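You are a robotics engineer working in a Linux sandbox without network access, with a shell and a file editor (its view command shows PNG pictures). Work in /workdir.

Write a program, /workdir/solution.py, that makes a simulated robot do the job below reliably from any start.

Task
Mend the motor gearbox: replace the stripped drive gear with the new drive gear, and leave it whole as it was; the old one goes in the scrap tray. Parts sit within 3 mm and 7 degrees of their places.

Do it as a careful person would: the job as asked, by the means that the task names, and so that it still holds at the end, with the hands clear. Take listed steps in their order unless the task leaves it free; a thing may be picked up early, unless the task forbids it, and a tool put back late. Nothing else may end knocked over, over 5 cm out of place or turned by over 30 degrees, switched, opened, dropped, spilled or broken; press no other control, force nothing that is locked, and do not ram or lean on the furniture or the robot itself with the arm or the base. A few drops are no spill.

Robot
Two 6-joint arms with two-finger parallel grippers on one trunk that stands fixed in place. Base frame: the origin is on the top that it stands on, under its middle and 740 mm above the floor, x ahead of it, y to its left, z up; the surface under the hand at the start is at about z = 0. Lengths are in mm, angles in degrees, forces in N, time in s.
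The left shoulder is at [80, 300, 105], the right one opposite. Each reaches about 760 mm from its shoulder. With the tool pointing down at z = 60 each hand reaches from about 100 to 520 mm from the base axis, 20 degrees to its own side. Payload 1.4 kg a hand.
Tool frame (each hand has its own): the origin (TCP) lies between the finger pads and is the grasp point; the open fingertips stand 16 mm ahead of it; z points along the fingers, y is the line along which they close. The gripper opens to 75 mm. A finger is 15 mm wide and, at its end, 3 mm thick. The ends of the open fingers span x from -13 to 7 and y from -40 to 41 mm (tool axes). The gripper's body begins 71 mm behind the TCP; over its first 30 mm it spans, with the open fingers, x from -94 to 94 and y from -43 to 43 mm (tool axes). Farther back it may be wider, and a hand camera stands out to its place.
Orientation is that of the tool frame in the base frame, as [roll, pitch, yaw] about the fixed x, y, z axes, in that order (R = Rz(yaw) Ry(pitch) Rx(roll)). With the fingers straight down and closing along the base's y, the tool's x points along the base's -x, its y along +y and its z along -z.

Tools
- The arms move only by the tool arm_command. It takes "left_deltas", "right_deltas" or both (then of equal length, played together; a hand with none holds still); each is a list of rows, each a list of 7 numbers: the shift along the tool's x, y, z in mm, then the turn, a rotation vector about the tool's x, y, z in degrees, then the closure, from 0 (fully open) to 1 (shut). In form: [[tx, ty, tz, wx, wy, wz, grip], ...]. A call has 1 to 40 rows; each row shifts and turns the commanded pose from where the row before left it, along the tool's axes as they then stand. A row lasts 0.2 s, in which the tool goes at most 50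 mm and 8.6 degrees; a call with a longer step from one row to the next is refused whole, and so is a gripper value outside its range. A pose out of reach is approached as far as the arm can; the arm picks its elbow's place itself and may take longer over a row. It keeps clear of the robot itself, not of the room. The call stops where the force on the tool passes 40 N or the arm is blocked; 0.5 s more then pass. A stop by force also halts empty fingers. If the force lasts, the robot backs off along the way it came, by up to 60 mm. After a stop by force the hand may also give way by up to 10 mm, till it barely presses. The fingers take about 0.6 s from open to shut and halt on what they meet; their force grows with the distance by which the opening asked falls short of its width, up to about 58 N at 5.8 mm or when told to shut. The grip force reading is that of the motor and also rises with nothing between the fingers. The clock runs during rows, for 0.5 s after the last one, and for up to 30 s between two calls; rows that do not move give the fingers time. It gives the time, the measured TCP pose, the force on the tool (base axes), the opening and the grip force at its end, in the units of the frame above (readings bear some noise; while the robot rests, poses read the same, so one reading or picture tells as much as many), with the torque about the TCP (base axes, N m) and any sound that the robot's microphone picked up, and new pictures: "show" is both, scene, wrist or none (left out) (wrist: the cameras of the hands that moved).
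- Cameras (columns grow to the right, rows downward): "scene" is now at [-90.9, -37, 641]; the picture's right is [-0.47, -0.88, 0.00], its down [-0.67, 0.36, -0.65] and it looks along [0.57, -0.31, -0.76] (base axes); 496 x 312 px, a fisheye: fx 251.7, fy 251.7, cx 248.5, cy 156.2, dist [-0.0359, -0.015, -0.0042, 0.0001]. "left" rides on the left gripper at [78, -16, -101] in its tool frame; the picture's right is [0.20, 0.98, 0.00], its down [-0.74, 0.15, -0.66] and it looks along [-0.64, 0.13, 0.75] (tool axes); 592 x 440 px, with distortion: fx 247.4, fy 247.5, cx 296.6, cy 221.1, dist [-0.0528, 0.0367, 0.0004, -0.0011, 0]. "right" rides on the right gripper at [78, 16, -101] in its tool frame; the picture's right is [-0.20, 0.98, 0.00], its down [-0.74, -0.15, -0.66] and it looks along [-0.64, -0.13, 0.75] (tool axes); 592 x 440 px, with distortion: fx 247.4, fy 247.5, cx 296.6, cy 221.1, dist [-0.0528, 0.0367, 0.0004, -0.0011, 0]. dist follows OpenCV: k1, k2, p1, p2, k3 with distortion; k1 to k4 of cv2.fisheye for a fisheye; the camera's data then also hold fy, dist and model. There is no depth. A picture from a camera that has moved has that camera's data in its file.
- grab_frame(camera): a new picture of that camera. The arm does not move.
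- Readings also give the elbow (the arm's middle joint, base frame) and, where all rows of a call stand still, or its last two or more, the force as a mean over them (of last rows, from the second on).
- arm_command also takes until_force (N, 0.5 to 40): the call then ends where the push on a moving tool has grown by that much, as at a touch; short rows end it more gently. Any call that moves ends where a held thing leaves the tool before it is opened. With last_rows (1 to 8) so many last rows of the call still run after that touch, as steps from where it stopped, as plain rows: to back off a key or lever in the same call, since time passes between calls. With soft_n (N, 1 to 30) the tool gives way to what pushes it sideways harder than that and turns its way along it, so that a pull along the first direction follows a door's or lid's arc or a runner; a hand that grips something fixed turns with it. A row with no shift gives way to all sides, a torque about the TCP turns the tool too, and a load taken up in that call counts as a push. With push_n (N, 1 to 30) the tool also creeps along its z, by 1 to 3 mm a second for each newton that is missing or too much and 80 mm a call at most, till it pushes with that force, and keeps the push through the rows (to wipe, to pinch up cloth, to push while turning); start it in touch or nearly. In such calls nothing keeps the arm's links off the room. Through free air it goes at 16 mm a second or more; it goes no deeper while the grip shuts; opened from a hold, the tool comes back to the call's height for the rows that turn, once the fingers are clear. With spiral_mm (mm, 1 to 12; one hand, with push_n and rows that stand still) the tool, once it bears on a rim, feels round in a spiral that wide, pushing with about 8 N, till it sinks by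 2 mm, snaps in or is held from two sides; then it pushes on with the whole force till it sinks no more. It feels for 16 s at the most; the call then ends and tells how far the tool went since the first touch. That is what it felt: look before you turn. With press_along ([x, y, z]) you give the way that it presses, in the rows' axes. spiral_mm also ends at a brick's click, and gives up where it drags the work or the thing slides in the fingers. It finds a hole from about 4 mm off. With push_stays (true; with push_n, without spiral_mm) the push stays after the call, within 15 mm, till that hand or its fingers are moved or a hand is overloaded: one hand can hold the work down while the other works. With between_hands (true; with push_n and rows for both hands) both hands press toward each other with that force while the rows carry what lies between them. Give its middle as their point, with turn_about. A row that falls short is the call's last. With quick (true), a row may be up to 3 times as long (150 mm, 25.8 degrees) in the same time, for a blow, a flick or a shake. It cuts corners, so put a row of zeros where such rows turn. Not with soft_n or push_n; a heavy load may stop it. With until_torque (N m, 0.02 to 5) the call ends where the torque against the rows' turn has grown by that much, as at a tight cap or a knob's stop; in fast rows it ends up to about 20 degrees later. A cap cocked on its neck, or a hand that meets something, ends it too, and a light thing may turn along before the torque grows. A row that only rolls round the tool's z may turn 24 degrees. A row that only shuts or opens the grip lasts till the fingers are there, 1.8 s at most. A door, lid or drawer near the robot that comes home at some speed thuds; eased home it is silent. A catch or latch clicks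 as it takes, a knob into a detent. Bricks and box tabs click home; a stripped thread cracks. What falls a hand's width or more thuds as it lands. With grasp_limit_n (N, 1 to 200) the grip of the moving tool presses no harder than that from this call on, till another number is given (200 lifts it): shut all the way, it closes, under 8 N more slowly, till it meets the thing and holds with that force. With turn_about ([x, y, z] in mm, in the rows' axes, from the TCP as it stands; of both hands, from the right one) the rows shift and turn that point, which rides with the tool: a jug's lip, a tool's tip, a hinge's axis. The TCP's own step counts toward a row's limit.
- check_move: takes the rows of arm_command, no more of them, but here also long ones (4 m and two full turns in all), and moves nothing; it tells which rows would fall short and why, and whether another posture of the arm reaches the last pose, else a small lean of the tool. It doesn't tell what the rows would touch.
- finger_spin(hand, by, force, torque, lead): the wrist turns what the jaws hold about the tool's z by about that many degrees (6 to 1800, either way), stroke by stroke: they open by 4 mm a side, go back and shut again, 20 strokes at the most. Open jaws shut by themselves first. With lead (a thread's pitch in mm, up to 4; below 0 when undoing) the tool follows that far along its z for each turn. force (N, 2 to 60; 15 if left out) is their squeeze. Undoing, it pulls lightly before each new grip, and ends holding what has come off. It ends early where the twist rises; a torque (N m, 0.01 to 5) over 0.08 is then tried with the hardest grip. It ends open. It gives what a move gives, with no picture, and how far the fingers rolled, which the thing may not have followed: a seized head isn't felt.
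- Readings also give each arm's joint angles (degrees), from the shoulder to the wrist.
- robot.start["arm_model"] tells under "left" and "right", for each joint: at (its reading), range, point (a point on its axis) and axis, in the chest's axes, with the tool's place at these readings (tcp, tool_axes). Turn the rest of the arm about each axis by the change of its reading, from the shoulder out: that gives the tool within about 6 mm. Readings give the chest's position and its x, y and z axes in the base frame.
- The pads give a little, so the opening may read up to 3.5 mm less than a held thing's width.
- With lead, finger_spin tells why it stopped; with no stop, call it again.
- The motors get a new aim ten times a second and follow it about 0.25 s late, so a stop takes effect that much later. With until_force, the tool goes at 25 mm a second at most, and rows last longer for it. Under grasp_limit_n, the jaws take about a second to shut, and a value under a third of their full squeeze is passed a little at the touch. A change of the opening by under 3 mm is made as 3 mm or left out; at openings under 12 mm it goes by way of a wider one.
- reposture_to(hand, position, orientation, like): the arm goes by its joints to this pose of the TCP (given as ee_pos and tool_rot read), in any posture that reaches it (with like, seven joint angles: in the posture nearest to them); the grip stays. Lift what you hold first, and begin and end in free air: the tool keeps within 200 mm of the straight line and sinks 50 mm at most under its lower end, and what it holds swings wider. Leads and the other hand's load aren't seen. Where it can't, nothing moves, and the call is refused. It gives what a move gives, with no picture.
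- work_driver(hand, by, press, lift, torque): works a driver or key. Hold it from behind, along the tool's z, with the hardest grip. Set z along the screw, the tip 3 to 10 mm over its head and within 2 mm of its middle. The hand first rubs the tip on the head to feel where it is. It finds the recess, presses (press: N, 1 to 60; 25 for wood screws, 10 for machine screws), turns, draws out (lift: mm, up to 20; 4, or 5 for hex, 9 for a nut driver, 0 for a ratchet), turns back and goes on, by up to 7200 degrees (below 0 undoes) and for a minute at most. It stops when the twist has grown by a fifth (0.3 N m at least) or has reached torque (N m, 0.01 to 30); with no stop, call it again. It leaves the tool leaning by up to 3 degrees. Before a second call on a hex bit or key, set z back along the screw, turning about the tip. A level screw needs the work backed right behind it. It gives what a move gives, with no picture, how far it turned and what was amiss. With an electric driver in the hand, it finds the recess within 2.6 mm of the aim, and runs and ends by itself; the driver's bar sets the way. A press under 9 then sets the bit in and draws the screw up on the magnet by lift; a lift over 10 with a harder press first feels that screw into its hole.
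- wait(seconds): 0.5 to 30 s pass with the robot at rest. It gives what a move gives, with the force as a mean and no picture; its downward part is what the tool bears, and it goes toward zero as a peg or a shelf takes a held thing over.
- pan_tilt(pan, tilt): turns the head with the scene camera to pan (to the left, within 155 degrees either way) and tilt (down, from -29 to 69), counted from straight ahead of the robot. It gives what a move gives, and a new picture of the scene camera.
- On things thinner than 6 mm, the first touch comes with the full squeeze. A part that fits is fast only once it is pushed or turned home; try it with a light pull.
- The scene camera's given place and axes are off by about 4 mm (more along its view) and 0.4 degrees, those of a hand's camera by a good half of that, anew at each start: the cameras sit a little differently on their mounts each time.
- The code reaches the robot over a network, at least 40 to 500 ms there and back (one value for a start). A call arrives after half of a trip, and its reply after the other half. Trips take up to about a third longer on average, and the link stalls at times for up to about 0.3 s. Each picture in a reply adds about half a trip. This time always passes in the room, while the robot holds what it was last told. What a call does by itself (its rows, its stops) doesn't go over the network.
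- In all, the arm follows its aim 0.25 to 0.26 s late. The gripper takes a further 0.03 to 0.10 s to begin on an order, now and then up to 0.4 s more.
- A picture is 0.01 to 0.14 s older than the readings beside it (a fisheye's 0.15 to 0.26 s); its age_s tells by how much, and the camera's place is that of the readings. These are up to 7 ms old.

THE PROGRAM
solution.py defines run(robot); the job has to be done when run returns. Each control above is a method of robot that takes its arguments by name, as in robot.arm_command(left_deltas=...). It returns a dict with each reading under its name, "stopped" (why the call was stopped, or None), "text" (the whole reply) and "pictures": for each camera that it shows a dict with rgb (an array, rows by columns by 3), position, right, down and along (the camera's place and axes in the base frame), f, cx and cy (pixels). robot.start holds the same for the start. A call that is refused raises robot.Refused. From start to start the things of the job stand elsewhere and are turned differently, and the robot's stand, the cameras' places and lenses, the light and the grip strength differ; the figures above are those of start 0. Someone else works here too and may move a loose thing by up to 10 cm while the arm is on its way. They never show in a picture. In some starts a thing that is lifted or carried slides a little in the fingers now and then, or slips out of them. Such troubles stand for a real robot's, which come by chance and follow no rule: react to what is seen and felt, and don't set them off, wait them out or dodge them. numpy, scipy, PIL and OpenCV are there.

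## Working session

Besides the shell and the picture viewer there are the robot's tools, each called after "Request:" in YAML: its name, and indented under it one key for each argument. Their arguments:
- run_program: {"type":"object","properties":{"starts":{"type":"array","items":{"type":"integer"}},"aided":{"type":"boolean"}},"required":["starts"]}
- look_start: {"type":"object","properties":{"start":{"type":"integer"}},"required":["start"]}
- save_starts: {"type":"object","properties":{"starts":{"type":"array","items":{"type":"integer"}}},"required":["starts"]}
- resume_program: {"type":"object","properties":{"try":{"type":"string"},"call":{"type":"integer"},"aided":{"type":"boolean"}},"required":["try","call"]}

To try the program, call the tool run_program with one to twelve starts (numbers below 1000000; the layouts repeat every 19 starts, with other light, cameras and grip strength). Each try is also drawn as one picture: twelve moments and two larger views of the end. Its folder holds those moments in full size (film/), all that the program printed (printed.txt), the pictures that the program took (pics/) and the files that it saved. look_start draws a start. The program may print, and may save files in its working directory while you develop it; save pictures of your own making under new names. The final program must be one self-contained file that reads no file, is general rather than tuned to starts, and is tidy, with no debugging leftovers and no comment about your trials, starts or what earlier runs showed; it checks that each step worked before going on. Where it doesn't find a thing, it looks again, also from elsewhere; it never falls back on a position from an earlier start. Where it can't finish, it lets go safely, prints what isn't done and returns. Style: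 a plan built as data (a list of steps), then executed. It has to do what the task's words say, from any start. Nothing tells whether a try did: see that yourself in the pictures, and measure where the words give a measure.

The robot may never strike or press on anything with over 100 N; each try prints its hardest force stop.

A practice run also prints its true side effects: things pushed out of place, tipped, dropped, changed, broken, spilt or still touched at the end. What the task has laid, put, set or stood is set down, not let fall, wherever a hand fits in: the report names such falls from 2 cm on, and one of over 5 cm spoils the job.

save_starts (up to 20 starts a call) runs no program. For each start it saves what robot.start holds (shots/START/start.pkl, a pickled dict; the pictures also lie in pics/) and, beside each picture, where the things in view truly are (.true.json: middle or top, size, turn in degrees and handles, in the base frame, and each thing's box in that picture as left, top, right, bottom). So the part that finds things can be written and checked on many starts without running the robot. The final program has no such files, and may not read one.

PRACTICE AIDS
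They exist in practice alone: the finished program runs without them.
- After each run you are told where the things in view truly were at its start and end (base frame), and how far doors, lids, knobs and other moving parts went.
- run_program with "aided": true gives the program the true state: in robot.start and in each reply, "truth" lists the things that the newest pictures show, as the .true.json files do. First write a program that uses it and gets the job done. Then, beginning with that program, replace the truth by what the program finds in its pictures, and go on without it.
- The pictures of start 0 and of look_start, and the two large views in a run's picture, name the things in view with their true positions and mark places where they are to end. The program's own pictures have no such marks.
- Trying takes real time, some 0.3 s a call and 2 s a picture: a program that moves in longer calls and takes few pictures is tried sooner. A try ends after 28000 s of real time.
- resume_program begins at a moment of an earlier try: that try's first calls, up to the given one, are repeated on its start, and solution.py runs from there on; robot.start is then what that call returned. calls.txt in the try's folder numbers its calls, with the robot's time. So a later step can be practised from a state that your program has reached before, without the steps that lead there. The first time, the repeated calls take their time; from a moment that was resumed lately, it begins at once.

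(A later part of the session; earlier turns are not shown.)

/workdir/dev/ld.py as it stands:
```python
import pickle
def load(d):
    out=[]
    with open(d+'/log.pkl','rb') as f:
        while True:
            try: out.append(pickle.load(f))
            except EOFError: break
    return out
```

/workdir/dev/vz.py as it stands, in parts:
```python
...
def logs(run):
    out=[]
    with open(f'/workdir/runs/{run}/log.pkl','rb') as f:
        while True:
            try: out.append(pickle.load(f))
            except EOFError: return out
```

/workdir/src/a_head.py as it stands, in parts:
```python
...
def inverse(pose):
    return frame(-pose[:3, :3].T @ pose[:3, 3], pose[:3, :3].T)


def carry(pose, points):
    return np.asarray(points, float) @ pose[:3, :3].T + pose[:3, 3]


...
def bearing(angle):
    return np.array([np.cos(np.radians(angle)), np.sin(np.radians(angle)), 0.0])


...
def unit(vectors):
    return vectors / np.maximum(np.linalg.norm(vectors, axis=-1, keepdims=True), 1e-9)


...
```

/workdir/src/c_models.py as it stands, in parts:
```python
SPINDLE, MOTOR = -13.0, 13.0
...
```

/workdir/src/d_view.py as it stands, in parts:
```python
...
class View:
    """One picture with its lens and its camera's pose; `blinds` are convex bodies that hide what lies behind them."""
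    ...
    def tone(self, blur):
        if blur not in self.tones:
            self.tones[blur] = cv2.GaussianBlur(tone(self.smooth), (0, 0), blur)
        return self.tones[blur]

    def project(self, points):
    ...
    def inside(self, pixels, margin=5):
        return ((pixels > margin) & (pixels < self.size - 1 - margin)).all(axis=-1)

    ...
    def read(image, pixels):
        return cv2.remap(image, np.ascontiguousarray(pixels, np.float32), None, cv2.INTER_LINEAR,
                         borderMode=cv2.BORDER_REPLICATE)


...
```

```bash
cd /workdir; ls runs | tail -30; cat runs/028_start82/printed.txt | tail -80; cat dev/vz.py; cat dev/main.py
```

```text
024_start86
024_start87
024_start88
024_start89
025_start100
025_start101
025_start90
025_start91
025_start92
025_start93
025_start94
025_start95
025_start96
025_start97
025_start98
025_start99
026_start76
026_start79
026_start80
026_start85
027_start76
027_start79
027_start80
027_start85
028_start76
028_start77
028_start79
028_start81
028_start82
028_start85
#51 heard: pop
#73 find bearing (array([357., 292.,  13.]), 'lean 0', 'yaw -12', None)
#67 SHOVE bearing pitch 74 dir 94 back 19 asked [ 3. 44.] got [ 5. 32. -0. 76.] lean 0 on board [80. 52.  9.]
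#73 move bearing case - the bearing cannot be gripped where it seems to be
move bearing to case: the bearing cannot be gripped where it seems to be
#74 find bearing (array([357., 292.,  13.]), 'lean 0', 'yaw 6', None)
#74 move bearing case - the bearing cannot be gripped where it seems to be
move bearing to case: the bearing cannot be gripped where it seems to be
#76 find bearing (array([357., 292.,  13.]), 'lean 0', 'yaw 120', None)
#85 put left (None, array([216., -42.,   0.]), 0)
#85 set_aside left 
   OK bearing case 25 calls
#108 find cover (array([138.,  28.,  24.]), 'lean 0', 'yaw -74', None)
#98 SHOVE cover pitch 75 dir 81 back 54 asked [-87.  72.] got [-78.  70.  -0.  -8.] lean 0 on board [395. -84.   0.]
#127 find cover (array([152., 137.,  24.]), 'lean 0', 'yaw 121', None)
#108 SHOVE cover pitch 75 dir 154 back 55 asked [ 19. 115.] got [  14.  109.    0. -165.] lean 0 on board [ 286. -101.    0.]
#142 feel left 2 
#143 feel left 3 
#144 feel left 4.5 
#145 feel left 6 
#145 lower left 3 True - the cover stays 6 mm high
move cover to case: the cover stays 6 mm high
#152 set_aside left 
#165 feel left 2 
#166 feel left 3 
#167 feel left 4.5 
#168 feel left 6 
#168 lower left 3 True - the cover stays 8 mm high
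move cover to case: the cover stays 8 mm high
#175 set_aside left 
#188 feel left 2 
#189 feel left 3 
#190 feel left 4.5 
#191 feel left 6 
#191 lower left 3 True - the cover stays 6 mm high
move cover to case: the cover stays 6 mm high
#198 set_aside left 
#211 feel left 2 
#212 feel left 3 
#213 feel left 4.5 
#214 feel left 6 
#214 lower left 3 True - the cover stays 6 mm high
move cover to case: the cover stays 6 mm high
#221 set_aside left 
#234 feel left 2 
#235 feel left 3 
#236 feel left 4.5 
#237 feel left 6 
#237 lower left 3 True - the cover stays 6 mm high
move cover to case: the cover stays 6 mm high
#244 set_aside left 
#256 feel left 2 
#257 feel left 3 
#258 feel left 4.5 
#259 feel left 6 
#259 lower left 3 True - the cover stays 6 mm high
move cover to case: the cover stays 6 mm high
#266 set_aside left 
#279 feel left 2 
#280 feel left 3 
#281 feel left 4.5 
#282 feel left 6 
#282 lower left 3 True - the cover stays 6 mm high
move cover to case: the cover stays 6 mm high
#289 set_aside left 
#302 feel left 2 
#303 feel left 3 
#304 feel left 4.5 
#305 feel left 6 
#305 lower left 3 True - the cover stays 6 mm high
move cover to case: the cover stays 6 mm high
   FAILED cover case the cover stays 6 mm high
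#312 set_aside left 
calls 313 time 2214.2 cpu 1360
import sys,os,glob
src=''.join(open(f).read() for f in sorted(glob.glob('/workdir/src/[a-z]_*.py')))+open('/workdir/dev/dbg.py').read()
exec(compile(src,'src','exec'))
from ld import load
def campose(p):
    return frame(p['position'],Rotation.from_matrix(np.array([p['right'],p['down'],p['along']]).T).as_matrix())
def toolpose(r,side): return frame(r[side+'_ee_pos'],Rotation.from_euler('xyz',r[side+'_tool_rot'],degrees=True).as_matrix())
def tile(ims,cols,out):
    h=max(i.shape[0] for i in ims); w=max(i.shape[1] for i in ims)
    ims=[np.pad(i,((0,h-i.shape[0]),(0,w-i.shape[1]),(0,0))) for i in ims]
    while len(ims)%cols: ims.append(np.zeros_like(ims[0]))
    cv2.imwrite(out,np.vstack([np.hstack(ims[i:i+cols]) for i in range(0,len(ims),cols)]))
class Fake:
    def __init__(s,n): s.start=pickle.load(open(f'/workdir/shots/{n}/start.pkl','rb'))
def logs(run):
    out=[]
    with open(f'/workdir/runs/{run}/log.pkl','rb') as f:
        while True:
            try: out.append(pickle.load(f))
            except EOFError: return out
TN = {'case': 'drill gear case', 'board': 'strip-down board', 'spares': 'spares board', 'tray': 'scrap tray', 'coil': 'field coil', 'armature': 'armature', 'cover': 'gear cover',
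      'bearing': 'ball bearing', 'ratchet': 'hammer ratchet', 'spacer': 'spindle spacer', 'old gear': 'stripped drive gear', 'new gear': 'drive gear'}
SPY = None
def pname(p): return getattr(p, 'name', getattr(p, 'side', None))
_look = Bench.look
def look(s, camera, **k):
    t0 = time.process_time(); arm = isinstance(camera, Arm); before = camera.eye(); bp = camera.pose() if arm else before
    view = _look(s, camera, **k)
    err = ''
    for t in SPY.last.get('truth', []):
        for k, v in TN.items():
            th = s.things[k]
            if v == t['name'] and th.known() and (th is camera.held or th is FOCUS[0] or th is FOCUS[1]):
                p = th.pose(); c = carry(p, UP * (th.height / 2 if k in STANCES else t['centre'][2]))
                err += ' %s%s t%s/%.1f' % (k, (c - t['centre']).round(1), t['tilt'], lean_of(p))
    say('LOOK', SPY.n, pname(camera) or 'head', '%.1fs' % (time.process_time() - t0), ' '.join('%s %.2f' % (t.name, f) for t, f in s.seen.items()), 'moved', gap_between(bp, camera.pose() if arm else camera.eye()).round(1),
        'held %s' % s.belief.mean[camera.held.block].round(1) if camera.held else '', 'ERR' + err if err else '')
    im = camera.picture['rgb'][:, :, ::-1]
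    if view.scene:
        e = sight(view, *zip(*view.scene))
        if len(e.body): e.miss, e.worth = e.match(view, 0.8)
        im = overlay(camera.picture, e, 2)
    cv2.imwrite('v%03d%s.jpg' % (SPY.n, '' if arm else 'h'), im, [cv2.IMWRITE_JPEG_QUALITY, 70])
    keep('look', dict(n=SPY.n, side=pname(camera) or 'scene', pic={k: (cv2.imencode('.jpg', v, [cv2.IMWRITE_JPEG_QUALITY, 95])[1] if k == 'rgb' else v) for k, v in camera.picture.items()}, eye=camera.eye(), truth=dict(SPY.truth),
                      **(dict(mount=camera.mount, width=camera.width, joints=camera.joints) if arm else {}),
                      things={t.name: (t.pose(), pname(t.parent)) for t in s.known()}))
    return view
Bench.look = look
FOCUS = [None, None]
def traced(cls, name, after=None, loud=False):
    f = getattr(cls, name)
    def g(s, *a, **k):
        label = [pname(x) if isinstance(x, (Thing, Arm)) else x for x in a if isinstance(x, (Thing, Arm, int, float, bool, str))]
        if name == 'take': FOCUS[:] = a[1], a[1].lineage()[0]
        if name == 'put': FOCUS[:] = a[0].held, a[1].lineage()[0] if a[1] else None
        if name == 'find': FOCUS[:] = a[0], None
        say('>>', name, *label, '#%d' % SPY.n); t0 = time.process_time()
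        try: r = f(s, *a, **k)
        except (Mishap, Stuck) as m:
            say('!!', name, *label, m)
            if not getattr(m, 'told', 0): m.told = 1; print('#%d' % SPY.n, name, *label, '-', m)
            raise
        if after: say('<<', name, after(s, r, *a), '%.0fs' % (time.process_time() - t0))
        if loud and loud(s, r, *a): print('#%d' % SPY.n, name, *label, after(s, r, *a) if after else '')
        return r
    setattr(cls, name, g)
def where(th): return (th.centre(th.pose()).round(), 'lean %.0f' % lean_of(th.pose()), 'yaw %.0f' % heading(th.pose()[:3, 0]), pname(th.parent)) if th.known() else None
for n_ in ('move', 'take', 'seize', 'survey', 'park', 'regain', 'give_up'): traced(Worker, n_)
traced(Worker, 'feel', loud=lambda *a: True)
traced(Worker, 'hand_over', loud=lambda *a: True)
traced(Worker, 'put', lambda s, r, arm, parent, seat: (pname(parent), seat[:3, 3].round(), round(lean_of(seat))), loud=lambda s, r, arm, parent, seat: parent is None)
traced(Worker, 'find', lambda s, r, th: where(th), loud=lambda s, r, th: th.last_seen is not None)
traced(Worker, 'notice', lambda s, r, th: where(th), loud=lambda s, r, th: not th.known())
traced(Worker, 'settle', lambda s, r, arm, aim, *a: gap_between(aim(), arm.pose()).round(1))
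traced(Worker, 'lower', lambda s, r, arm, aim, *a: gap_between(aim(), arm.pose()).round(1))
traced(Search, 'add', lambda s, r, *a: [(l.centre.round().tolist(), round(lean_of(l.pose)), round(l.score, 1), l.witnesses) for l in s.leads])
traced(Arm, 'find_mount', lambda s, r, *a: r, loud=lambda s, r, *a: not r)
_run = run
def run(robot):
    global SPY
    SPY = Spy(robot)
    _run(SPY)
    print('calls', SPY.n, 'time', SPY.last.get('time_s'), 'cpu %.0f' % time.process_time())
```

```bash
cd /workdir; cat dev/rs2.py; cat dev/rs.py; cat dev/chaos3_tail.py; cat dev/base.py
```

```text
from rs import *
half=int(sys.argv[1]); mode=sys.argv[2]
for f in sys.argv[3:]: exec(open(f).read())
runs=sorted(glob.glob('/workdir/runs/016_*')+glob.glob('/workdir/runs/021_*')+glob.glob('/workdir/runs/023_*'))[half::2]
for run in runs:
    name=os.path.basename(run); L=[d for tag,d in logs(name) if tag=='look']; prev=None
    found={}
    for l in open(run+'/notes.txt'):
        if l.startswith('LOOK'): found[int(l.split()[1])]=l
    k=0
    for d in L:
        h=[k for k,(p,par) in d['things'].items() if par==d['side']]; h=h[0] if h else None
        first=h!=prev; prev=h
        if h not in('coil','armature','cover') or (name=='023_start79' and d['n']>176) or lean_of(d['things'][h][0])>8: continue
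        m=re.search(h+r' ([\d.]+)',found[d['n']]); f=float(m.group(1)) if m else 1
        if mode=='false' and f<0.66: ups=[0]
        elif mode=='slide' and first and name<'022': k+=1; ups=[(9,16,21,27,32)[(k+len(run)+int(name[-2:]))%5]]
        else: continue
        for up in ups:
            W,arm,held=rebuild(d,up=up); t0=time.time(); W.bench.look(arm); g=gap_between(held.true,held.pose())
            print(name,d['n'],h,'up',up,'was %.2f now %.2f'%(f,W.bench.seen.get(held,-1)),g.round(1),'BAD' if np.abs(g[:3]).max()>3.5 else 'ok','%.0fs'%(time.time()-t0),flush=True)
# offline: replay a look with a held part, believed `up` mm higher than logged
from vz import *
TN = {'coil': 'field coil', 'armature': 'armature', 'cover': 'gear cover','bearing': 'ball bearing', 'ratchet': 'hammer ratchet', 'spacer': 'spindle spacer', 'old gear': 'stripped drive gear', 'new gear': 'drive gear'}
def rebuild(d,up=0,ahead=0,pitch=0):
    W=Worker(Fake(0)); B=W.bench; arm=[a for a in B.arms if a.side==d['side']][0]; T=B.things
    arm.mount=d['mount']; arm.width=d['width']; arm.joints=d['joints']; arm.picture=dict(d['pic'],rgb=cv2.imdecode(d['pic']['rgb'],1))
    B.belief.fade(arm.offsets,0.0,np.full(6,0.08)); B.belief.fade(arm.shift,0.0,np.full(3,0.4)); B.belief.fade(arm.tilt,0.0,np.full(2,0.08)); B.belief.fade(arm.reach,0.0,np.full(3,0.2))
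    E=d['eye']@inverse(arm.eye()); orig=arm.pose; arm.pose=lambda state=None,joints=None: E@orig(state,joints)
    held=None
    for k,t in T.items():
        if k not in d['things']: t.put(None,None,flat(1)); continue
        p,par=d['things'][k]
        if par==d['side']:
            held=t; tool=arm.pose(); piv=inverse(p)@upright(*carry(tool,(1,0,14))[:2],course_of(tool),toe_of(tool)+4)
            q=p@piv@nudge(np.array([ahead,0,up,0,pitch,0.]))@inverse(piv)
            t.put(arm,inverse(tool)@q,HELD_DOUBT,piv); arm.held=t; t.true=p
        elif par in T: t.put(T[par],inverse(d['things'][par][0])@p,flat(0.3))
        else: t.put(None,p,flat(0.5,0.3))
    return W,arm,held
def err(d,held):
    t=d['truth'].get(TN[held.name]); p=held.pose()
    return (carry(p,UP*held.height/2)-t['centre']).round(1) if t else None
if __name__=='__main__':
    L={d['n']:d for tag,d in logs(sys.argv[1]) if tag=='look'}
    for n in map(int,sys.argv[2:]):
        d=L[n]; W,arm,held=rebuild(d); t0=time.time(); W.bench.look(arm)
        print(n,held.name,'found %.2f'%W.bench.seen.get(held,-1),err(d,held),'lean %.1f'%lean_of(held.pose()),'%.1fs'%(time.time()-t0))
# ---- practice only: pushes parts into hemmed places, to try the push and the recovery
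def told_shove(s, arm, part, touch, shift, _shove=Worker.shove):
    p0 = part.pose(); tool = p0 @ touch; FOCUS[:] = part, None; say('>> shove', part.name, '#%d' % SPY.n); n = SPY.n
    try: _shove(s, arm, part, touch, shift)
    finally:
        if part.known(): print('#%d SHOVE' % n, part.name, 'pitch %d' % np.degrees(np.arctan2(-tool[2, 2], tool[:3, 2] @ bearing(course_of(tool)))), 'dir %d' % wrap(heading(shift) - course_of(tool)), 'back %d' % np.linalg.norm(touch[:2, 3]), 'asked', shift[:2].round(), 'got', gap_between(p0, part.pose())[[0, 1, 2, 5]].round(), 'lean %d' % lean_of(part.pose()), 'on board', carry(inverse(s.bench.things['board'].pose()), part.pose()[:3, 3]).round())
Worker.shove = told_shove
traced(Worker, 'set_aside', lambda s, r, *a: '', loud=lambda *a: True)
HEM = [None]
_holds = Planner.holds
def holds(s, part, pose, *a):
    if HEM[0] is part and any(t.name in STANCES and t is not part and t.loose() and t not in s.overlooked and apart(t.pose(), pose) < HEM[1] for t in s.bench.known()): return iter(())
    return _holds(s, part, pose, *a)
Planner.holds = holds
def hem(w, part):
    P = w.planner; keep, real = SHOVES[:], P.holds
    SHOVES[:] = [CH.uniform(40, 120) * bearing(CH.uniform(0, 360)) for _ in range(40)]
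    def bad(part, pose, margin, every): return [True] if P.bench.arms[0].polar(pose[:3, 3])[1] < 158 or not any(real(part, pose, 0, False)) else []
    P.holds = bad; step = next(P.shoves(part), None)
    if step is None:
        P.holds = lambda *a: [True]; step = next(P.shoves(part), None)
    del P.holds; SHOVES[:] = keep
    if step: w.shove(*step[1:])
def run(robot):
    global SPY, CH
    SPY = Spy(robot); CH = np.random.default_rng(int(abs(robot.start['pictures']['scene']['position'][0]) * 1000)); w = Worker(SPY); T = w.bench.things
    for number, (skill, *names) in enumerate(PLAN):
        if names and ('gear' in names[0] or names[0] in ('spacer', 'ratchet')) or names in (['armature', 'case'], ['coil', 'case']): continue
        due = skill == 'move' and names[1] == 'case'; HEM[:] = [None]
        try:
            if due:
                part = T[names[0]]
                for k in range(2 if part.name == 'cover' else 1):
                    try:
                        w.failures = 0
                        if w.planner.within_grasp(part): hem(w, part)
                    except Mishap as m: print('   chaos:', m); w.regain(m)
                if part.name == 'bearing' and CH.random() < 0.5: HEM[:] = part, min(149, 1 + min(apart(part.pose(), T[k].pose()) for k in ('cover', 'coil')))
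            n0 = SPY.n; w.perform(skill, names)
            if due: print('   OK', *names, SPY.n - n0, 'calls')
        except Stuck as reason:
            print('   FAILED', *names, reason); w.give_up(); break
    print('calls', SPY.n, 'time', SPY.last.get('time_s'), 'cpu %.0f' % time.process_time())
import numpy as np, pickle, cv2, json
np.set_printoptions(suppress=True,linewidth=200)
from scipy.spatial.transform import Rotation as Rot
def rpy(r): return Rot.from_euler('xyz', r, degrees=True).as_matrix()
def toolR(az,pitch,roll=0):
    return Rot.from_euler('ZYZ',[az,90+pitch,roll],degrees=True).as_matrix()
LOG=[]
def keep(tag,r):
    pickle.dump((tag,r),open('log.pkl','ab'))
class Kin:
    def __init__(s, m, chest=(0,0,105)):
        idx=[0,1,3,4,5,6]
        s.at=np.array(m['at'])[idx]; s.rng=np.array(m['range'])[idx]
        s.pt=np.array(m['point'])[idx]+chest; s.ax=np.array(m['axis'])[idx]
        s.ax/=np.linalg.norm(s.ax,axis=1)[:,None]
        s.tcp=np.array(m['tcp'])+chest; s.R=Rot.from_matrix(np.array(m['tool_axes']).T).as_matrix()
    def fk(s,q,full=False):
        R=np.eye(3); t=np.zeros(3); pts=[]; axs=[]
        for i in range(6):
            pts.append(R@s.pt[i]+t); axs.append(R@s.ax[i])
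            Q=Rot.from_rotvec(s.ax[i]*np.radians(q[i]-s.at[i])).as_matrix()
            t=t+R@(s.pt[i]-Q@s.pt[i]); R=R@Q
        if full: return R@s.tcp+t, R@s.R, np.array(pts), np.array(axs)
        return R@s.tcp+t, R@s.R
    def ik(s,p,R,q0=None,margin=0):
        q=np.array(s.at if q0 is None else q0,float)
        for it in range(80):
            pp,RR,pts,axs=s.fk(q,True)
            e=np.r_[p-pp,200*Rot.from_matrix(R@RR.T).as_rotvec()]
            if np.linalg.norm(e)<0.05: break
            J=np.vstack([np.cross(axs,pp-pts).T,200*axs.T])
            dq=np.degrees(np.linalg.solve(J.T@J+25*np.eye(6),J.T@e))
            dq*=min(1,20/np.abs(dq).max())
            q=np.clip(q+dq,s.rng[:,0]+margin,s.rng[:,1]-margin)
        return q,np.linalg.norm(e)
class Hand:
    def __init__(s,robot,side):
        s.robot=robot; s.side=side; s.r=robot.start; s.grip=0.0
        s.p,s.R=s.pose(); s.kin=Kin(robot.start['arm_model'][side],np.array(robot.start['chest position']))
    def az(s,p): return np.degrees(np.arctan2(p[1]-s.kin.pt[0][1],p[0]-s.kin.pt[0][0]))
    def pose(s): return np.array(s.r[s.side+'_ee_pos'],float), rpy(s.r[s.side+'_tool_rot'])
    def rows(s,p,R,step=30,turn=7,grip=None):
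        if grip is not None: s.grip=grip
        rv=Rot.from_matrix(s.R.T@R).as_rotvec()
        n=int(max(1,np.ceil(np.linalg.norm(p-s.p)/step),np.ceil(np.degrees(np.linalg.norm(rv))/turn)))
        rows=[]; d=(p-s.p)/n; Rc=s.R
        for i in range(n):
            rows.append([*map(float,Rc.T@d),*map(float,np.degrees(rv)/n),float(s.grip)])
            Rc=Rc@Rot.from_rotvec(rv/n).as_matrix()
        s.p=np.array(p,float); s.R=R
        return rows
    def go(s,p,R=None,tag='',step=30,turn=7,grip=None,**kw):
        p=np.array(p,float); R=s.R if R is None else R
        q,e=s.kin.ik(p,R,margin=1)
        if e>1:
            print(tag,'UNREACHABLE',p,e); return s.r
        rows=s.rows(p,R,step,turn,grip)
        s.r=s.robot.arm_command(**{s.side+'_deltas':rows},**kw)
        pp,RR=s.pose()
        print(tag,s.side,'t',s.r['time_s'],'aim',p.round(1),'err',(pp-p).round(1),np.degrees(Rot.from_matrix(RR@R.T).as_rotvec()).round(1),'F',s.r[s.side+'_contact_force'],'w',s.r[s.side+'_grip_width'],'q',s.r[s.side+'_joint angles'],s.r['stopped'])
        if 'out of reach' in s.r['text'] or s.r['stopped']:
            print('   ',[l for l in s.r['text'].split('\n') if 'reach' in l]); s.p,s.R=pp,RR
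        s.r['cmd']=(s.p.copy(),s.R.copy()); keep(tag,s.r)
        return s.r
```

```bash
cd /workdir/dev; export OMP_NUM_THREADS=1; cat > ce.py <<'EOF'
from vz import *
import sys
out=[]
for run in sys.argv[1:]:
    name=os.path.basename(run)
    if not os.path.exists(run+'/log.pkl'): continue
    for tag,d in logs(name):
        if tag!='look' or 'cover' not in d['things'] or d['side']=='scene': continue
        p,par=d['things']['cover']
        if par=='case': continue
        pic=dict(d['pic'],rgb=cv2.imdecode(d['pic']['rgb'],1))
        v=View(pic,d['eye']); back=inverse(d['eye'])@p
        ring=np.array([(0,0,0)]+[2.5*bearing(a) for a in range(0,360,60)])
        pts=carry(back,np.array([ring+(x,0,47.5) for x in (MOTOR,-MOTOR)]))
        if pts[...,2].min()<30: continue
        px=v.project(pts)
        if not v.inside(px).all(): continue
        face=-unit(pts[:,0])@back[:3,2]
        t=v.read(v.tone(0.5),px)[...,0].mean(axis=1)
        print(name,d['n'],par,'dist %.0f face %.2f'%(np.linalg.norm(pts[0,0]),face.min()),'hole %.2f other %.2f diff %.2f'%(t[0],t[1],t[1]-t[0]))
EOF
PYTHONPATH=.:$PYTHONPATH python ce.py ../runs/028_* ../runs/027_* ../runs/023_* ../runs/021_* > ce.txt; wc -l ce.txt; grep 028_start82 ce.txt | head -70; echo; grep -v 028_start82 ce.txt | sort -k13 -g | head -40
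```

```text
1758 ce.txt
028_start82 52 left dist 133 face 0.33 hole 2.26 other 2.99 diff 0.73
028_start82 54 left dist 133 face 0.33 hole 2.38 other 2.84 diff 0.47
028_start82 55 left dist 133 face 0.32 hole 2.37 other 2.74 diff 0.37
028_start82 56 left dist 134 face 0.32 hole 2.36 other 2.71 diff 0.35
028_start82 58 board dist 159 face 0.60 hole 2.38 other 2.86 diff 0.48
028_start82 63 board dist 128 face 0.68 hole 2.35 other 3.06 diff 0.71
028_start82 64 board dist 113 face 0.57 hole 2.38 other 3.12 diff 0.74
028_start82 67 board dist 127 face 0.68 hole 2.39 other 3.09 diff 0.70
028_start82 72 board dist 113 face 0.68 hole 2.34 other 2.99 diff 0.64
028_start82 73 board dist 186 face 0.89 hole 2.41 other 3.09 diff 0.67
028_start82 73 board dist 186 face 0.89 hole 2.42 other 3.09 diff 0.67
028_start82 73 board dist 186 face 0.89 hole 2.42 other 3.09 diff 0.67
028_start82 74 board dist 187 face 0.88 hole 2.39 other 3.03 diff 0.64
028_start82 74 board dist 187 face 0.88 hole 2.39 other 3.03 diff 0.64
028_start82 74 board dist 187 face 0.88 hole 2.39 other 3.03 diff 0.64
028_start82 75 board dist 189 face 0.88 hole 2.37 other 3.02 diff 0.65
028_start82 76 board dist 216 face 0.78 hole 2.35 other 3.15 diff 0.79
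028_start82 76 board dist 216 face 0.78 hole 2.35 other 3.15 diff 0.79
028_start82 77 board dist 160 face 0.59 hole 2.39 other 2.90 diff 0.50
028_start82 78 board dist 134 face 0.32 hole 2.47 other 2.77 diff 0.29
028_start82 80 left dist 135 face 0.33 hole 2.46 other 2.85 diff 0.39
028_start82 81 left dist 134 face 0.40 hole 2.53 other 2.99 diff 0.46
028_start82 82 left dist 134 face 0.40 hole 2.56 other 2.99 diff 0.43
028_start82 83 left dist 133 face 0.40 hole 2.59 other 3.03 diff 0.44
028_start82 85 None dist 160 face 0.65 hole 2.40 other 2.99 diff 0.59
028_start82 100 None dist 151 face 0.64 hole 2.36 other 3.31 diff 0.96
028_start82 101 None dist 147 face 0.65 hole 2.34 other 3.29 diff 0.95
028_start82 102 None dist 116 face 0.40 hole 2.52 other 3.32 diff 0.80
028_start82 108 None dist 214 face 0.81 hole 2.42 other 3.03 diff 0.60
028_start82 109 None dist 133 face 0.82 hole 2.41 other 3.02 diff 0.61
028_start82 110 None dist 93 face 0.60 hole 2.45 other 3.02 diff 0.57
028_start82 127 None dist 398 face 0.43 hole 3.25 other 2.86 diff -0.39
028_start82 129 None dist 145 face 0.80 hole 3.01 other 2.45 diff -0.56
028_start82 130 None dist 145 face 0.80 hole 3.02 other 2.48 diff -0.55
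028_start82 131 None dist 102 face 0.62 hole 3.04 other 2.52 diff -0.53
028_start82 133 left dist 102 face 0.62 hole 2.97 other 2.50 diff -0.47
028_start82 135 left dist 102 face 0.62 hole 2.85 other 2.30 diff -0.54
028_start82 136 left dist 102 face 0.62 hole 2.90 other 2.30 diff -0.59
028_start82 137 left dist 102 face 0.62 hole 2.85 other 2.27 diff -0.58
028_start82 138 left dist 102 face 0.62 hole 2.84 other 2.21 diff -0.63
028_start82 139 left dist 102 face 0.62 hole 2.85 other 2.10 diff -0.75
028_start82 140 left dist 102 face 0.62 hole 2.85 other 2.07 diff -0.78
028_start82 141 left dist 102 face 0.62 hole 2.83 other 2.07 diff -0.76
028_start82 142 left dist 102 face 0.62 hole 2.86 other 2.11 diff -0.75
028_start82 143 left dist 102 face 0.62 hole 2.86 other 2.08 diff -0.78
028_start82 144 left dist 102 face 0.62 hole 2.90 other 2.15 diff -0.75
028_start82 145 left dist 102 face 0.62 hole 2.82 other 2.06 diff -0.76
028_start82 148 left dist 102 face 0.62 hole 2.97 other 2.59 diff -0.38
028_start82 149 left dist 102 face 0.62 hole 3.00 other 2.58 diff -0.42
028_start82 150 left dist 102 face 0.62 hole 3.01 other 2.54 diff -0.47
028_start82 152 board dist 144 face 0.80 hole 2.95 other 2.52 diff -0.43
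028_start82 153 board dist 146 face 0.81 hole 3.00 other 2.59 diff -0.41
028_start82 154 board dist 103 face 0.62 hole 3.03 other 2.66 diff -0.37
028_start82 156 left dist 103 face 0.65 hole 2.96 other 2.75 diff -0.21
028_start82 158 left dist 103 face 0.65 hole 2.90 other 2.47 diff -0.43
028_start82 159 left dist 103 face 0.65 hole 2.91 other 2.47 diff -0.44
028_start82 160 left dist 103 face 0.65 hole 2.84 other 2.40 diff -0.44
028_start82 161 left dist 103 face 0.65 hole 2.89 other 2.38 diff -0.50
028_start82 162 left dist 103 face 0.65 hole 2.84 other 2.29 diff -0.55
028_start82 163 left dist 103 face 0.65 hole 2.86 other 2.30 diff -0.55
028_start82 164 left dist 103 face 0.65 hole 2.85 other 2.29 diff -0.56
028_start82 165 left dist 103 face 0.65 hole 2.86 other 2.28 diff -0.58
028_start82 166 left dist 103 face 0.65 hole 2.85 other 2.30 diff -0.55
028_start82 167 left dist 103 face 0.65 hole 2.86 other 2.30 diff -0.56
028_start82 168 left dist 103 face 0.65 hole 2.88 other 2.33 diff -0.56
028_start82 171 left dist 103 face 0.65 hole 2.95 other 2.77 diff -0.18
028_start82 172 left dist 103 face 0.62 hole 2.96 other 2.90 diff -0.06
028_start82 173 left dist 103 face 0.62 hole 3.00 other 2.92 diff -0.09
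028_start82 175 board dist 145 face 0.80 hole 2.97 other 2.54 diff -0.43
028_start82 176 board dist 145 face 0.80 hole 2.98 other 2.56 diff -0.42

023_start78 160 board dist 187 face 0.14 hole 3.13 other 2.38 diff -0.74
021_start56 171 board dist 274 face 0.17 hole 3.15 other 2.42 diff -0.73
023_start72 162 board dist 187 face 0.06 hole 3.10 other 2.43 diff -0.67
021_start57 156 board dist 263 face 0.25 hole 2.95 other 2.37 diff -0.58
023_start72 159 board dist 190 face 0.20 hole 2.99 other 2.41 diff -0.58
023_start73 94 board dist 485 face 0.05 hole 2.97 other 2.42 diff -0.56
023_start73 94 board dist 486 face 0.05 hole 2.97 other 2.42 diff -0.56
021_start50 145 board dist 483 face 0.02 hole 2.97 other 2.43 diff -0.54
021_start56 145 board dist 503 face 0.34 hole 3.06 other 2.54 diff -0.52
023_start72 161 board dist 191 face 0.22 hole 2.95 other 2.43 diff -0.52
021_start50 144 board dist 484 face 0.03 hole 2.93 other 2.43 diff -0.51
023_start72 124 board dist 188 face 0.19 hole 2.97 other 2.46 diff -0.51
023_start75 125 board dist 578 face 0.03 hole 3.08 other 2.56 diff -0.51
023_start78 100 board dist 193 face 0.23 hole 2.92 other 2.42 diff -0.50
023_start72 125 board dist 186 face 0.15 hole 2.95 other 2.46 diff -0.49
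023_start72 160 board dist 192 face 0.25 hole 2.93 other 2.44 diff -0.49
023_start79 336 board dist 82 face 0.40 hole 3.09 other 2.62 diff -0.47
023_start79 338 board dist 82 face 0.39 hole 3.12 other 2.68 diff -0.44
027_start76 168 board dist 204 face 0.27 hole 2.70 other 2.27 diff -0.43
021_start50 126 board dist 251 face 0.27 hole 2.35 other 1.93 diff -0.42
021_start50 143 board dist 486 face 0.07 hole 2.83 other 2.42 diff -0.41
027_start79 107 board dist 218 face 0.40 hole 3.02 other 2.61 diff -0.41
021_start49 181 board dist 177 face 0.08 hole 2.74 other 2.34 diff -0.40
023_start79 340 board dist 81 face 0.38 hole 3.12 other 2.72 diff -0.40
027_start76 117 board dist 607 face 0.49 hole 2.87 other 2.48 diff -0.39
027_start79 110 board dist 216 face 0.40 hole 2.93 other 2.54 diff -0.39
023_start79 341 board dist 77 face 0.34 hole 3.15 other 2.77 diff -0.38
023_start72 123 board dist 195 face 0.30 hole 2.86 other 2.49 diff -0.37
023_start79 339 board dist 78 face 0.34 hole 3.14 other 2.77 diff -0.37
023_start72 127 board dist 193 face 0.29 hole 2.75 other 2.39 diff -0.36
023_start79 252 left dist 499 face -0.22 hole 2.37 other 2.02 diff -0.35
021_start49 180 board dist 182 face 0.22 hole 2.70 other 2.38 diff -0.33
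023_start75 116 board dist 506 face 0.30 hole 2.80 other 2.47 diff -0.33
023_start78 99 board dist 194 face 0.28 hole 2.87 other 2.54 diff -0.33
023_start79 335 board dist 78 face 0.31 hole 3.16 other 2.83 diff -0.33
023_start79 337 board dist 79 face 0.32 hole 3.12 other 2.79 diff -0.33
027_start76 118 board dist 608 face 0.49 hole 2.72 other 2.41 diff -0.31
023_start71 344 left dist 158 face 0.14 hole 2.78 other 2.49 diff -0.29
023_start71 350 right dist 159 face 0.16 hole 2.74 other 2.46 diff -0.28
023_start79 268 left dist 140 face 0.19 hole 3.28 other 3.00 diff -0.28
```

```bash
cd /workdir; awk '/>> shove cover #108/,/>> move cover/' runs/028_start82/notes.txt | cut -c1-260 | head -80; grep -v 028_start82 dev/ce.txt | awk '$5<175 && $7>0.55' | sort -k13 -g | head -20;  grep -v 028_start82 dev/ce.txt | awk '$5<175 && $7>0.55' | wc -l
```

```text
>> shove cover #108
>> park right #108
  #109 arm_command 9 {'show': 'wrist'} t 514.4 left [127.3, -28.2, 83.6] F [0.5, -0.3, 0.2] w 0.0 43.7  
LOOK 109 left 0.6s case 0.91 cover 0.72 new gear 0.85 spares 0.95 moved [-0.   0.4 -0.   0.1  0.2  0.1]  ERR cover[-2.9  0.  -0.2] t0/0.0
>> settle left 3 cover #109
<< settle [-1.4  0.5  0.5  0.3  0.3  0.2] 0s
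>> settle left 1.3 cover #109
  #110 arm_command 8 {'show': 'wrist'} t 517.3 left [127.8, -30.6, 31.0] F [0.7, 0.3, 0.7] w 0.0 43.9  
LOOK 110 left 0.5s case 0.74 cover 0.62 spares 0.88 moved [-0.6  0.  -0.5  0.  -0.  -0. ]  ERR cover[-2.8 -0.1 -0.2] t0/0.0
<< settle [-0.7 -1.  -0.  -0.1 -0.1 -0. ] 1s
  #111 arm_command 25 {} t 523.5 left [149.2, 72.1, 34.7] F [-0.5, -2.5, 2.9] w 0.0 43.6  
  #112 arm_command 4 {} t 524.9 left [146.1, 76.2, 30.0] F [0.2, 0.3, 0.1] w 0.0 43.6  
  #113 arm_command 7 {'show': 'wrist'} t 526.9 left [143.8, 85.0, 76.9] F [1.0, -0.7, -1.4] w 0.0 43.5  
  #114 arm_command 2 {'show': 'wrist'} t 528.0 left [143.7, 86.7, 81.8] F [0.3, -0.1, -1.5] w 0.0 43.6  
>> find cover #114
LOOK 114 left 0.5s case 0.90 ratchet 0.83 spacer 0.90 old gear 0.61 moved [-0.   0.4 -0.3  0.1  0.1  0.1]  
>> add #114
<< add [([152.0, 135.0, 33.0], 98, np.float64(0.4), np.int64(0)), ([296.0, 62.0, 39.0], 178, np.float64(-0.3), np.int64(0)), ([288.0, 88.0, 93.0], 85, np.float64(-1.9), np.int64(0)), ([100.0, 114.0, 29.0], 89, np.float64(-3.0), np.int64(0))] 7s
>> park right #114
  #115 arm_command 8 {'show': 'wrist'} t 538.0 left [131.5, 55.4, 132.1] F [-0.7, 0.7, -0.1] w 14.9 0.1  
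LOOK 115 left 0.6s case 0.76 bearing 0.75 ratchet 0.94 old gear 0.59 new gear 0.69 spares 0.97 moved [ 0.1 -0.3 -0.1 -0.1 -0.   0. ]  
>> add #115
<< add [([190.0, -96.0, 28.0], 90, np.float64(-0.3), np.int64(0)), ([154.0, 131.0, 33.0], 101, np.float64(-0.4), np.int64(0)), ([170.0, -42.0, 28.0], 90, np.float64(-1.3), np.int64(0)), ([288.0, 93.0, 86.0], 88, np.float64(-2.0), np.int64(0))] 12s
>> park left #115
  #116 arm_command 27 {} t 556.5 left [217.8, 454.5, 247.4] F [-1.0, -0.3, -0.4] w 14.9 0.0  
>> park right #116
  #117 pan_tilt 0 {'pan': 7.11124291138038, 'tilt': 56.8296652379659} t 557.5 left [217.8, 454.5, 247.5] F [0.3, -0.5, 0.0] w 14.9 0.1  
  #118 grab_frame 0 {'camera': 'scene'} t None left None F None w None None  
LOOK 118 head 0.8s case 0.54 coil 0.62 armature 0.65 bearing 0.29 ratchet 0.50 old gear 0.77 new gear 0.88 board 0.91 rest 0.76 spares 0.69 tray 0.87 moved [-0.1  0.   0.   0.  -0.  -0. ]  
>> add #118
<< add [([72.0, 339.0, 29.0], 99, np.float64(1.9), np.int64(0)), ([282.0, 619.0, 28.0], 94, np.float64(0.7), np.int64(0)), ([294.0, 632.0, 33.0], 83, np.float64(0.6), np.int64(0)), ([557.0, 208.0, 33.0], 87, np.float64(0.1), np.int64(0))] 12s
>> park right #118
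  #119 arm_command 23 {'show': 'wrist'} t 576.9 left [172.3, 8.7, 132.0] F [0.0, -1.0, 0.0] w 14.9 0.0  
LOOK 119 left 0.6s case 0.89 bearing 0.82 ratchet 0.91 old gear 0.80 board 0.97 moved [-0.2 -0.   0.1  0.1 -0.1  0.1]  
>> add #119
<< add [([292.0, 632.0, 32.0], 79, np.float64(1.1), np.int64(0)), ([558.0, 210.0, 35.0], 83, np.float64(0.0), np.int64(0)), ([145.0, 126.0, 22.0], 1, np.float64(-4.7), np.int64(0)), ([360.0, 95.0, 36.0], 107, np.float64(-14.3), np.int64(0))] 15s
>> park right #119
  #120 arm_command 31 {'show': 'wrist'} t 600.2 left [281.4, 617.6, 130.7] F [-0.7, 0.0, 0.5] w 14.9 0.0  
LOOK 120 left 0.2s board 1.00 moved [ 0.1  0.6  0.3  0.1 -0.1  0. ]  
>> add #120
<< add [([444.0, 729.0, 42.0], 56, np.float64(1.8), np.int64(1)), ([558.0, 211.0, 34.0], 81, np.float64(0.7), np.int64(0)), ([372.0, 791.0, 36.0], 63, np.float64(0.2), np.int64(0)), ([342.0, 709.0, 33.0], 97, np.float64(-2.7), np.int64(0))] 9s
>> park right #120
  #121 arm_command 11 {'show': 'wrist'} t 612.8 left [414.5, 697.1, 113.0] F [-1.4, -1.8, -1.2] w 14.9 0.0  
LOOK 121 left 0.0s  moved [0. 0. 0. 0. 0. 0.]  
>> add #121
<< add [([559.0, 211.0, 35.0], 78, np.float64(0.3), np.int64(0)), ([361.0, 729.0, 42.0], 55, np.float64(-2.3), np.int64(0)), ([478.0, 779.0, 40.0], 64, np.float64(-2.3), np.int64(0)), ([440.0, 729.0, 43.0], 55, np.float64(-2.5), np.int64(0))] 6s
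>> park right #121
  #122 arm_command 38 {'show': 'wrist'} t 627.5 left [151.7, 52.3, 129.7] F [1.8, -0.8, -0.4] w 14.9 0.1  
LOOK 122 left 0.9s case 0.77 bearing 0.68 ratchet 0.81 old gear 0.48 new gear 0.65 spares 0.98 tray 0.53 moved [-0.1  0.3  0.2  0.  -0.   0. ]  
>> add #122
<< add [([559.0, 212.0, 35.0], 78, np.float64(0.6), np.int64(0)), ([479.0, 780.0, 40.0], 62, np.float64(-1.7), np.int64(0)), ([361.0, 728.0, 44.0], 55, np.float64(-2.3), np.int64(0)), ([438.0, 728.0, 43.0], 55, np.float64(-2.5), np.int64(0))] 18s
>> park right #122
  #123 arm_command 28 {'show': 'wrist'} t 653.0 left [177.2, 31.3, 132.7] F [-0.7, 1.1, -0.6] w 14.9 0.1  
LOOK 123 left 0.9s case 0.92 coil 0.67 old gear 0.57 new gear 0.77 board 1.00 spares 0.94 tray 0.55 moved [-0.8 -0.5 -0.   0.   0.  -0.2]  
>> add #123
<< add [([559.0, 212.0, 35.0], 79, np.float64(0.0), np.int64(0)), ([481.0, 784.0, 37.0], 62, np.float64(-4.4), np.int64(0)), ([438.0, 727.0, 42.0], 55, np.float64(-4.6), np.int64(0)), ([280.0, 68.0, 82.0], 89, np.float64(-5.7), np.int64(0))] 17s
>> park right #123
  #124 arm_command 19 {'show': 'wrist'} t 675.6 left [140.0, 74.1, 130.4] F [0.8, -0.5, -0.4] w 14.9 0.0  
LOOK 124 left 0.5s case 0.81 bearing 0.74 ratchet 0.93 old gear 0.59 spares 0.91 moved [ 0.5  0.1 -0.2  0.  -0.1  0.1]  
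>> add #124
<< add [([559.0, 212.0, 35.0], 77, np.float64(0.2), np.int64(0)), ([437.0, 727.0, 43.0], 56, np.float64(-3.8), np.int64(0)), ([484.0, 789.0, 34.0], 59, np.float64(-4.8), np.int64(0)), ([145.0, 126.0, 22.0], 1, np.float64(-5.3), np.int64(0))] 18s
>> park right #124
  #125 arm_command 14 {'show': 'wrist'} t 698.0 left [335.7, 14.2, 132.9] F [-0.5, 1.3, -1.1] w 14.9 0.0  
LOOK 125 left 1.8s case 0.74 bearing 0.96 ratchet 0.94 old gear 0.24 new gear 0.75 spares 0.97 tray 0.64 moved [ 0.1 -1.  -0.7 -0.  -0.1 -0.2]  
>> add #125
<< add [([603.0, 11.0, 29.0], 101, np.float64(-0.2), np.int64(0)), ([562.0, 210.0, 34.0], 83, np.float64(-2.3), np.int64(0)), ([493.0, -124.0, 35.0], 118, np.float64(-3.0), np.int64(0)), ([146.0, 127.0, 21.0], 0, np.float64(-3.2), np.int64(0))] 16s
>> park left #125
  #126 arm_command 23 {} t 721.6 left [220.5, 452.4, 245.3] F [1.1, 0.6, 0.5] w 14.9 0.0  
  #127 arm_command 20 {'show': 'wrist'} t 726.3 right [137.1, -131.3, 127.9] F [-0.3, 0.1, 1.7] w 14.9 0.1  
LOOK 127 right 0.8s new gear 0.73 spares 0.88 tray 0.70 moved [ 0.3  0.6  0.5  0.3 -0.  -0.2]  
>> add #127
<< add [([151.0, 136.0, 22.0], 1, np.float64(8.8), np.int64(4)), ([599.0, 14.0, 37.0], 96, np.float64(1.2), np.int64(0)), ([562.0, 210.0, 36.0], 86, np.float64(-1.8), np.int64(0)), ([493.0, -123.0, 35.0], 120, np.float64(-2.4), np.int64(0))] 16s
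LOOK 127 right 0.4s new gear 0.73 spares 0.87 tray 0.74 moved [ 0.  -0.1 -0.   0.  -0.  -0. ]  ERR cover[-1.3  1.8 -0.2] t0/0.0
<< find (array([152., 137.,  24.]), 'lean 0', 'yaw 121', None) 160s
>> move cover case #127
028_start79 114 left dist 125 face 0.73 hole 2.78 other 3.14 diff 0.35
021_start48 59 board dist 74 face 0.85 hole 2.64 other 3.01 diff 0.36
021_start52 164 board dist 71 face 0.77 hole 2.74 other 3.11 diff 0.37
021_start48 146 board dist 67 face 0.79 hole 2.60 other 2.99 diff 0.38
021_start51 133 board dist 68 face 0.83 hole 2.66 other 3.04 diff 0.38
021_start51 86 board dist 68 face 0.83 hole 2.68 other 3.06 diff 0.38
023_start77 99 board dist 79 face 0.57 hole 2.65 other 3.03 diff 0.38
021_start48 60 board dist 68 face 0.79 hole 2.62 other 3.01 diff 0.39
028_start79 115 left dist 124 face 0.73 hole 2.66 other 3.05 diff 0.39
021_start51 132 board dist 69 face 0.82 hole 2.66 other 3.06 diff 0.40
023_start70 173 board dist 79 face 0.71 hole 2.54 other 2.95 diff 0.40
028_start77 68 board dist 92 face 0.85 hole 2.63 other 3.04 diff 0.40
021_start52 76 board dist 80 face 0.67 hole 2.78 other 3.19 diff 0.41
023_start70 158 board dist 72 face 0.58 hole 2.54 other 2.95 diff 0.41
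023_start70 174 board dist 80 face 0.71 hole 2.56 other 2.97 diff 0.41
023_start70 66 board dist 80 face 0.71 hole 2.56 other 2.98 diff 0.41
023_start70 159 board dist 72 face 0.58 hole 2.55 other 2.97 diff 0.42
023_start70 175 board dist 78 face 0.70 hole 2.52 other 2.94 diff 0.42
023_start70 65 board dist 85 face 0.75 hole 2.50 other 2.92 diff 0.42
023_start71 177 board dist 81 face 0.68 hole 2.68 other 3.10 diff 0.42
212
```

```bash
cd /workdir/dev; python mont.py /tmp/m.png 3 0.5 ../runs/028_start82/v114.jpg ../runs/028_start82/v115.jpg ../runs/028_start82/v119.jpg ../runs/028_start82/v122.jpg ../runs/028_start82/v123.jpg ../runs/028_start82/v124.jpg; cat mont.py; ls; cat rf.py
```

```text
import sys, numpy as np, cv2
# mont.py out cols scale [rot] files...
out=sys.argv[1]; cols=int(sys.argv[2]); sc=float(sys.argv[3]); fs=sys.argv[4:]
rot=fs[0]=='rot'
if rot: fs=fs[1:]
ims=[]
for f in fs:
    im=cv2.imread(f)
    if rot and 'scene' not in f: im=im[::-1,::-1]
    im=cv2.resize(im,None,fx=sc,fy=sc,interpolation=cv2.INTER_CUBIC)
    cv2.putText(im,f.split('/')[-1][:-4],(5,15),0,0.5,(0,255,255),1); ims.append(im)
h=max(i.shape[0] for i in ims); w=max(i.shape[1] for i in ims)
ims=[np.pad(i,((0,h-i.shape[0]),(0,w-i.shape[1]),(0,0))) for i in ims]
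while len(ims)%cols: ims.append(np.zeros_like(ims[0]))
cv2.imwrite(out,np.vstack([np.hstack(ims[i:i+cols]) for i in range(0,len(ims),cols)]))
ba.py
ba1.pkl
ba1.py
base.py
bl.py
ce.py
ce.txt
chaos.py
chaos2.py
chaos2_tail.py
chaos3.py
chaos3_tail.py
chaos_tail.py
crop.py
d1.py
dbg.py
dd.py
e1.py
e2.py
e3.py
e4.py
e5.py
e6.py
e7.py
e8.py
ea.py
ed.py
fh.py
final.sh
fing.py
fs.py
fv.py
fx.py
geo.py
grid.py
h1.py
h2.py
hemmed.pkl
hm.py
hm2.py
hm3.py
hm4.py
hm5.py
hm6.py
hm7.py
hv.py
k2.py
kin.py
ld.py
lf.py
main.py
mk.sh
mkc.sh
mont.py
moved.pkl
pl.py
pr.py
rf.py
rg.py
rh.py
rp.py
rq.py
rs.py
rs2.py
st.py
stack.py
sx.py
t.py
tl.py
tones.py
tp.py
unpack.py
vz.py
# offline: replay the searches of runs.  rf.py HALF [variant files]
from vz import *
TN = {'coil': 'field coil', 'armature': 'armature', 'cover': 'gear cover','bearing': 'ball bearing', 'ratchet': 'hammer ratchet', 'spacer': 'spindle spacer', 'old gear': 'stripped drive gear', 'new gear': 'drive gear'}
def finds(pattern=('021_*','019_*')):
    if os.path.exists('/tmp/rf.pkl'): return pickle.load(open('/tmp/rf.pkl','rb'))
    out=[]
    for run in sorted(sum((glob.glob('/workdir/runs/'+p) for p in pattern),[])):
        L=[d for tag,d in logs(os.path.basename(run)) if tag=='look']
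        for name in TN:
            cur=[]; last=None
            for d in L:
                if 'case' not in d['things']: continue
                if name in d['things']:
                    if cur and last is not None: out.append(dict(run=os.path.basename(run),name=name,looks=cur,last=last,truth=d['truth'].get(TN[name])))
                    cur=[]; last=d['things'][name][0]
                else: cur.append(d)
    pickle.dump(out,open('/tmp/rf.pkl','wb')); return out
W=Worker(Fake(0)); B=W.bench
def setup(l,name):
    for k,t in B.things.items():
        if k in l['things'] and k!=name: t.put(None,l['things'][k][0],flat(1))
        else: t.put(None,None,flat(1))
def mkview(l):
    p=dict(l['pic'],rgb=cv2.imdecode(l['pic']['rgb'],1)); bl=[]
    if l['side']!='scene': bl=B.arms[0].blinds(l['width'],inverse(l['mount']))
    v=View(p,l['eye'],bl); back=inverse(v.eye); v.pic=p
    v.scene=[(s,back@p) for s,p in B.backdrop(B.in_view(v))]
    return v
def tilt_err(name,pose,t):
    a=lean_of(pose); return min(abs(a-t),abs(180-a-t)) if name not in ONE_WAY_UP else abs(a-t)
def replay(d,most=8):
    name=d['name']; th=B.things[name]; setup(d['looks'][-1],name); th.last_seen=d['last']; B.rng=np.random.default_rng(0); S=Search(B,th)
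    for k,l in enumerate(d['looks'][:most]):
        S.add(mkview(l))
        if S.settled(): break
    return S,k+1
if __name__=='__main__':
    for f in sys.argv[2:]: exec(open(f).read())
    for i,d in enumerate(finds()):
        if not eval(sys.argv[1],dict(i=i,name=d['name'],run=d['run'],z=d['truth']['centre'][2] if d['truth'] else 0)) or not d['truth']: continue
        t0=time.time(); S,k=replay(d); tr=np.array(d['truth']['centre']); l=S.leads[0] if S.leads else None
        if l: l.pose=S.verdict(); l.centre=S.thing.centre(l.pose)
        print(i,d['run'],d['looks'][0]['n'],d['name'],tr,d['truth']['tilt'],'views %d/%d'%(k,len(d['looks'])),'SETTLED' if S.settled() else 'open',
              'off %.1f tilt %.0f score %.1f w%d'%(np.linalg.norm(l.centre-tr),tilt_err(d['name'],l.pose,d['truth']['tilt']),l.score,l.witnesses) if l else '', '%.0fs'%(time.time()-t0),flush=True)
```

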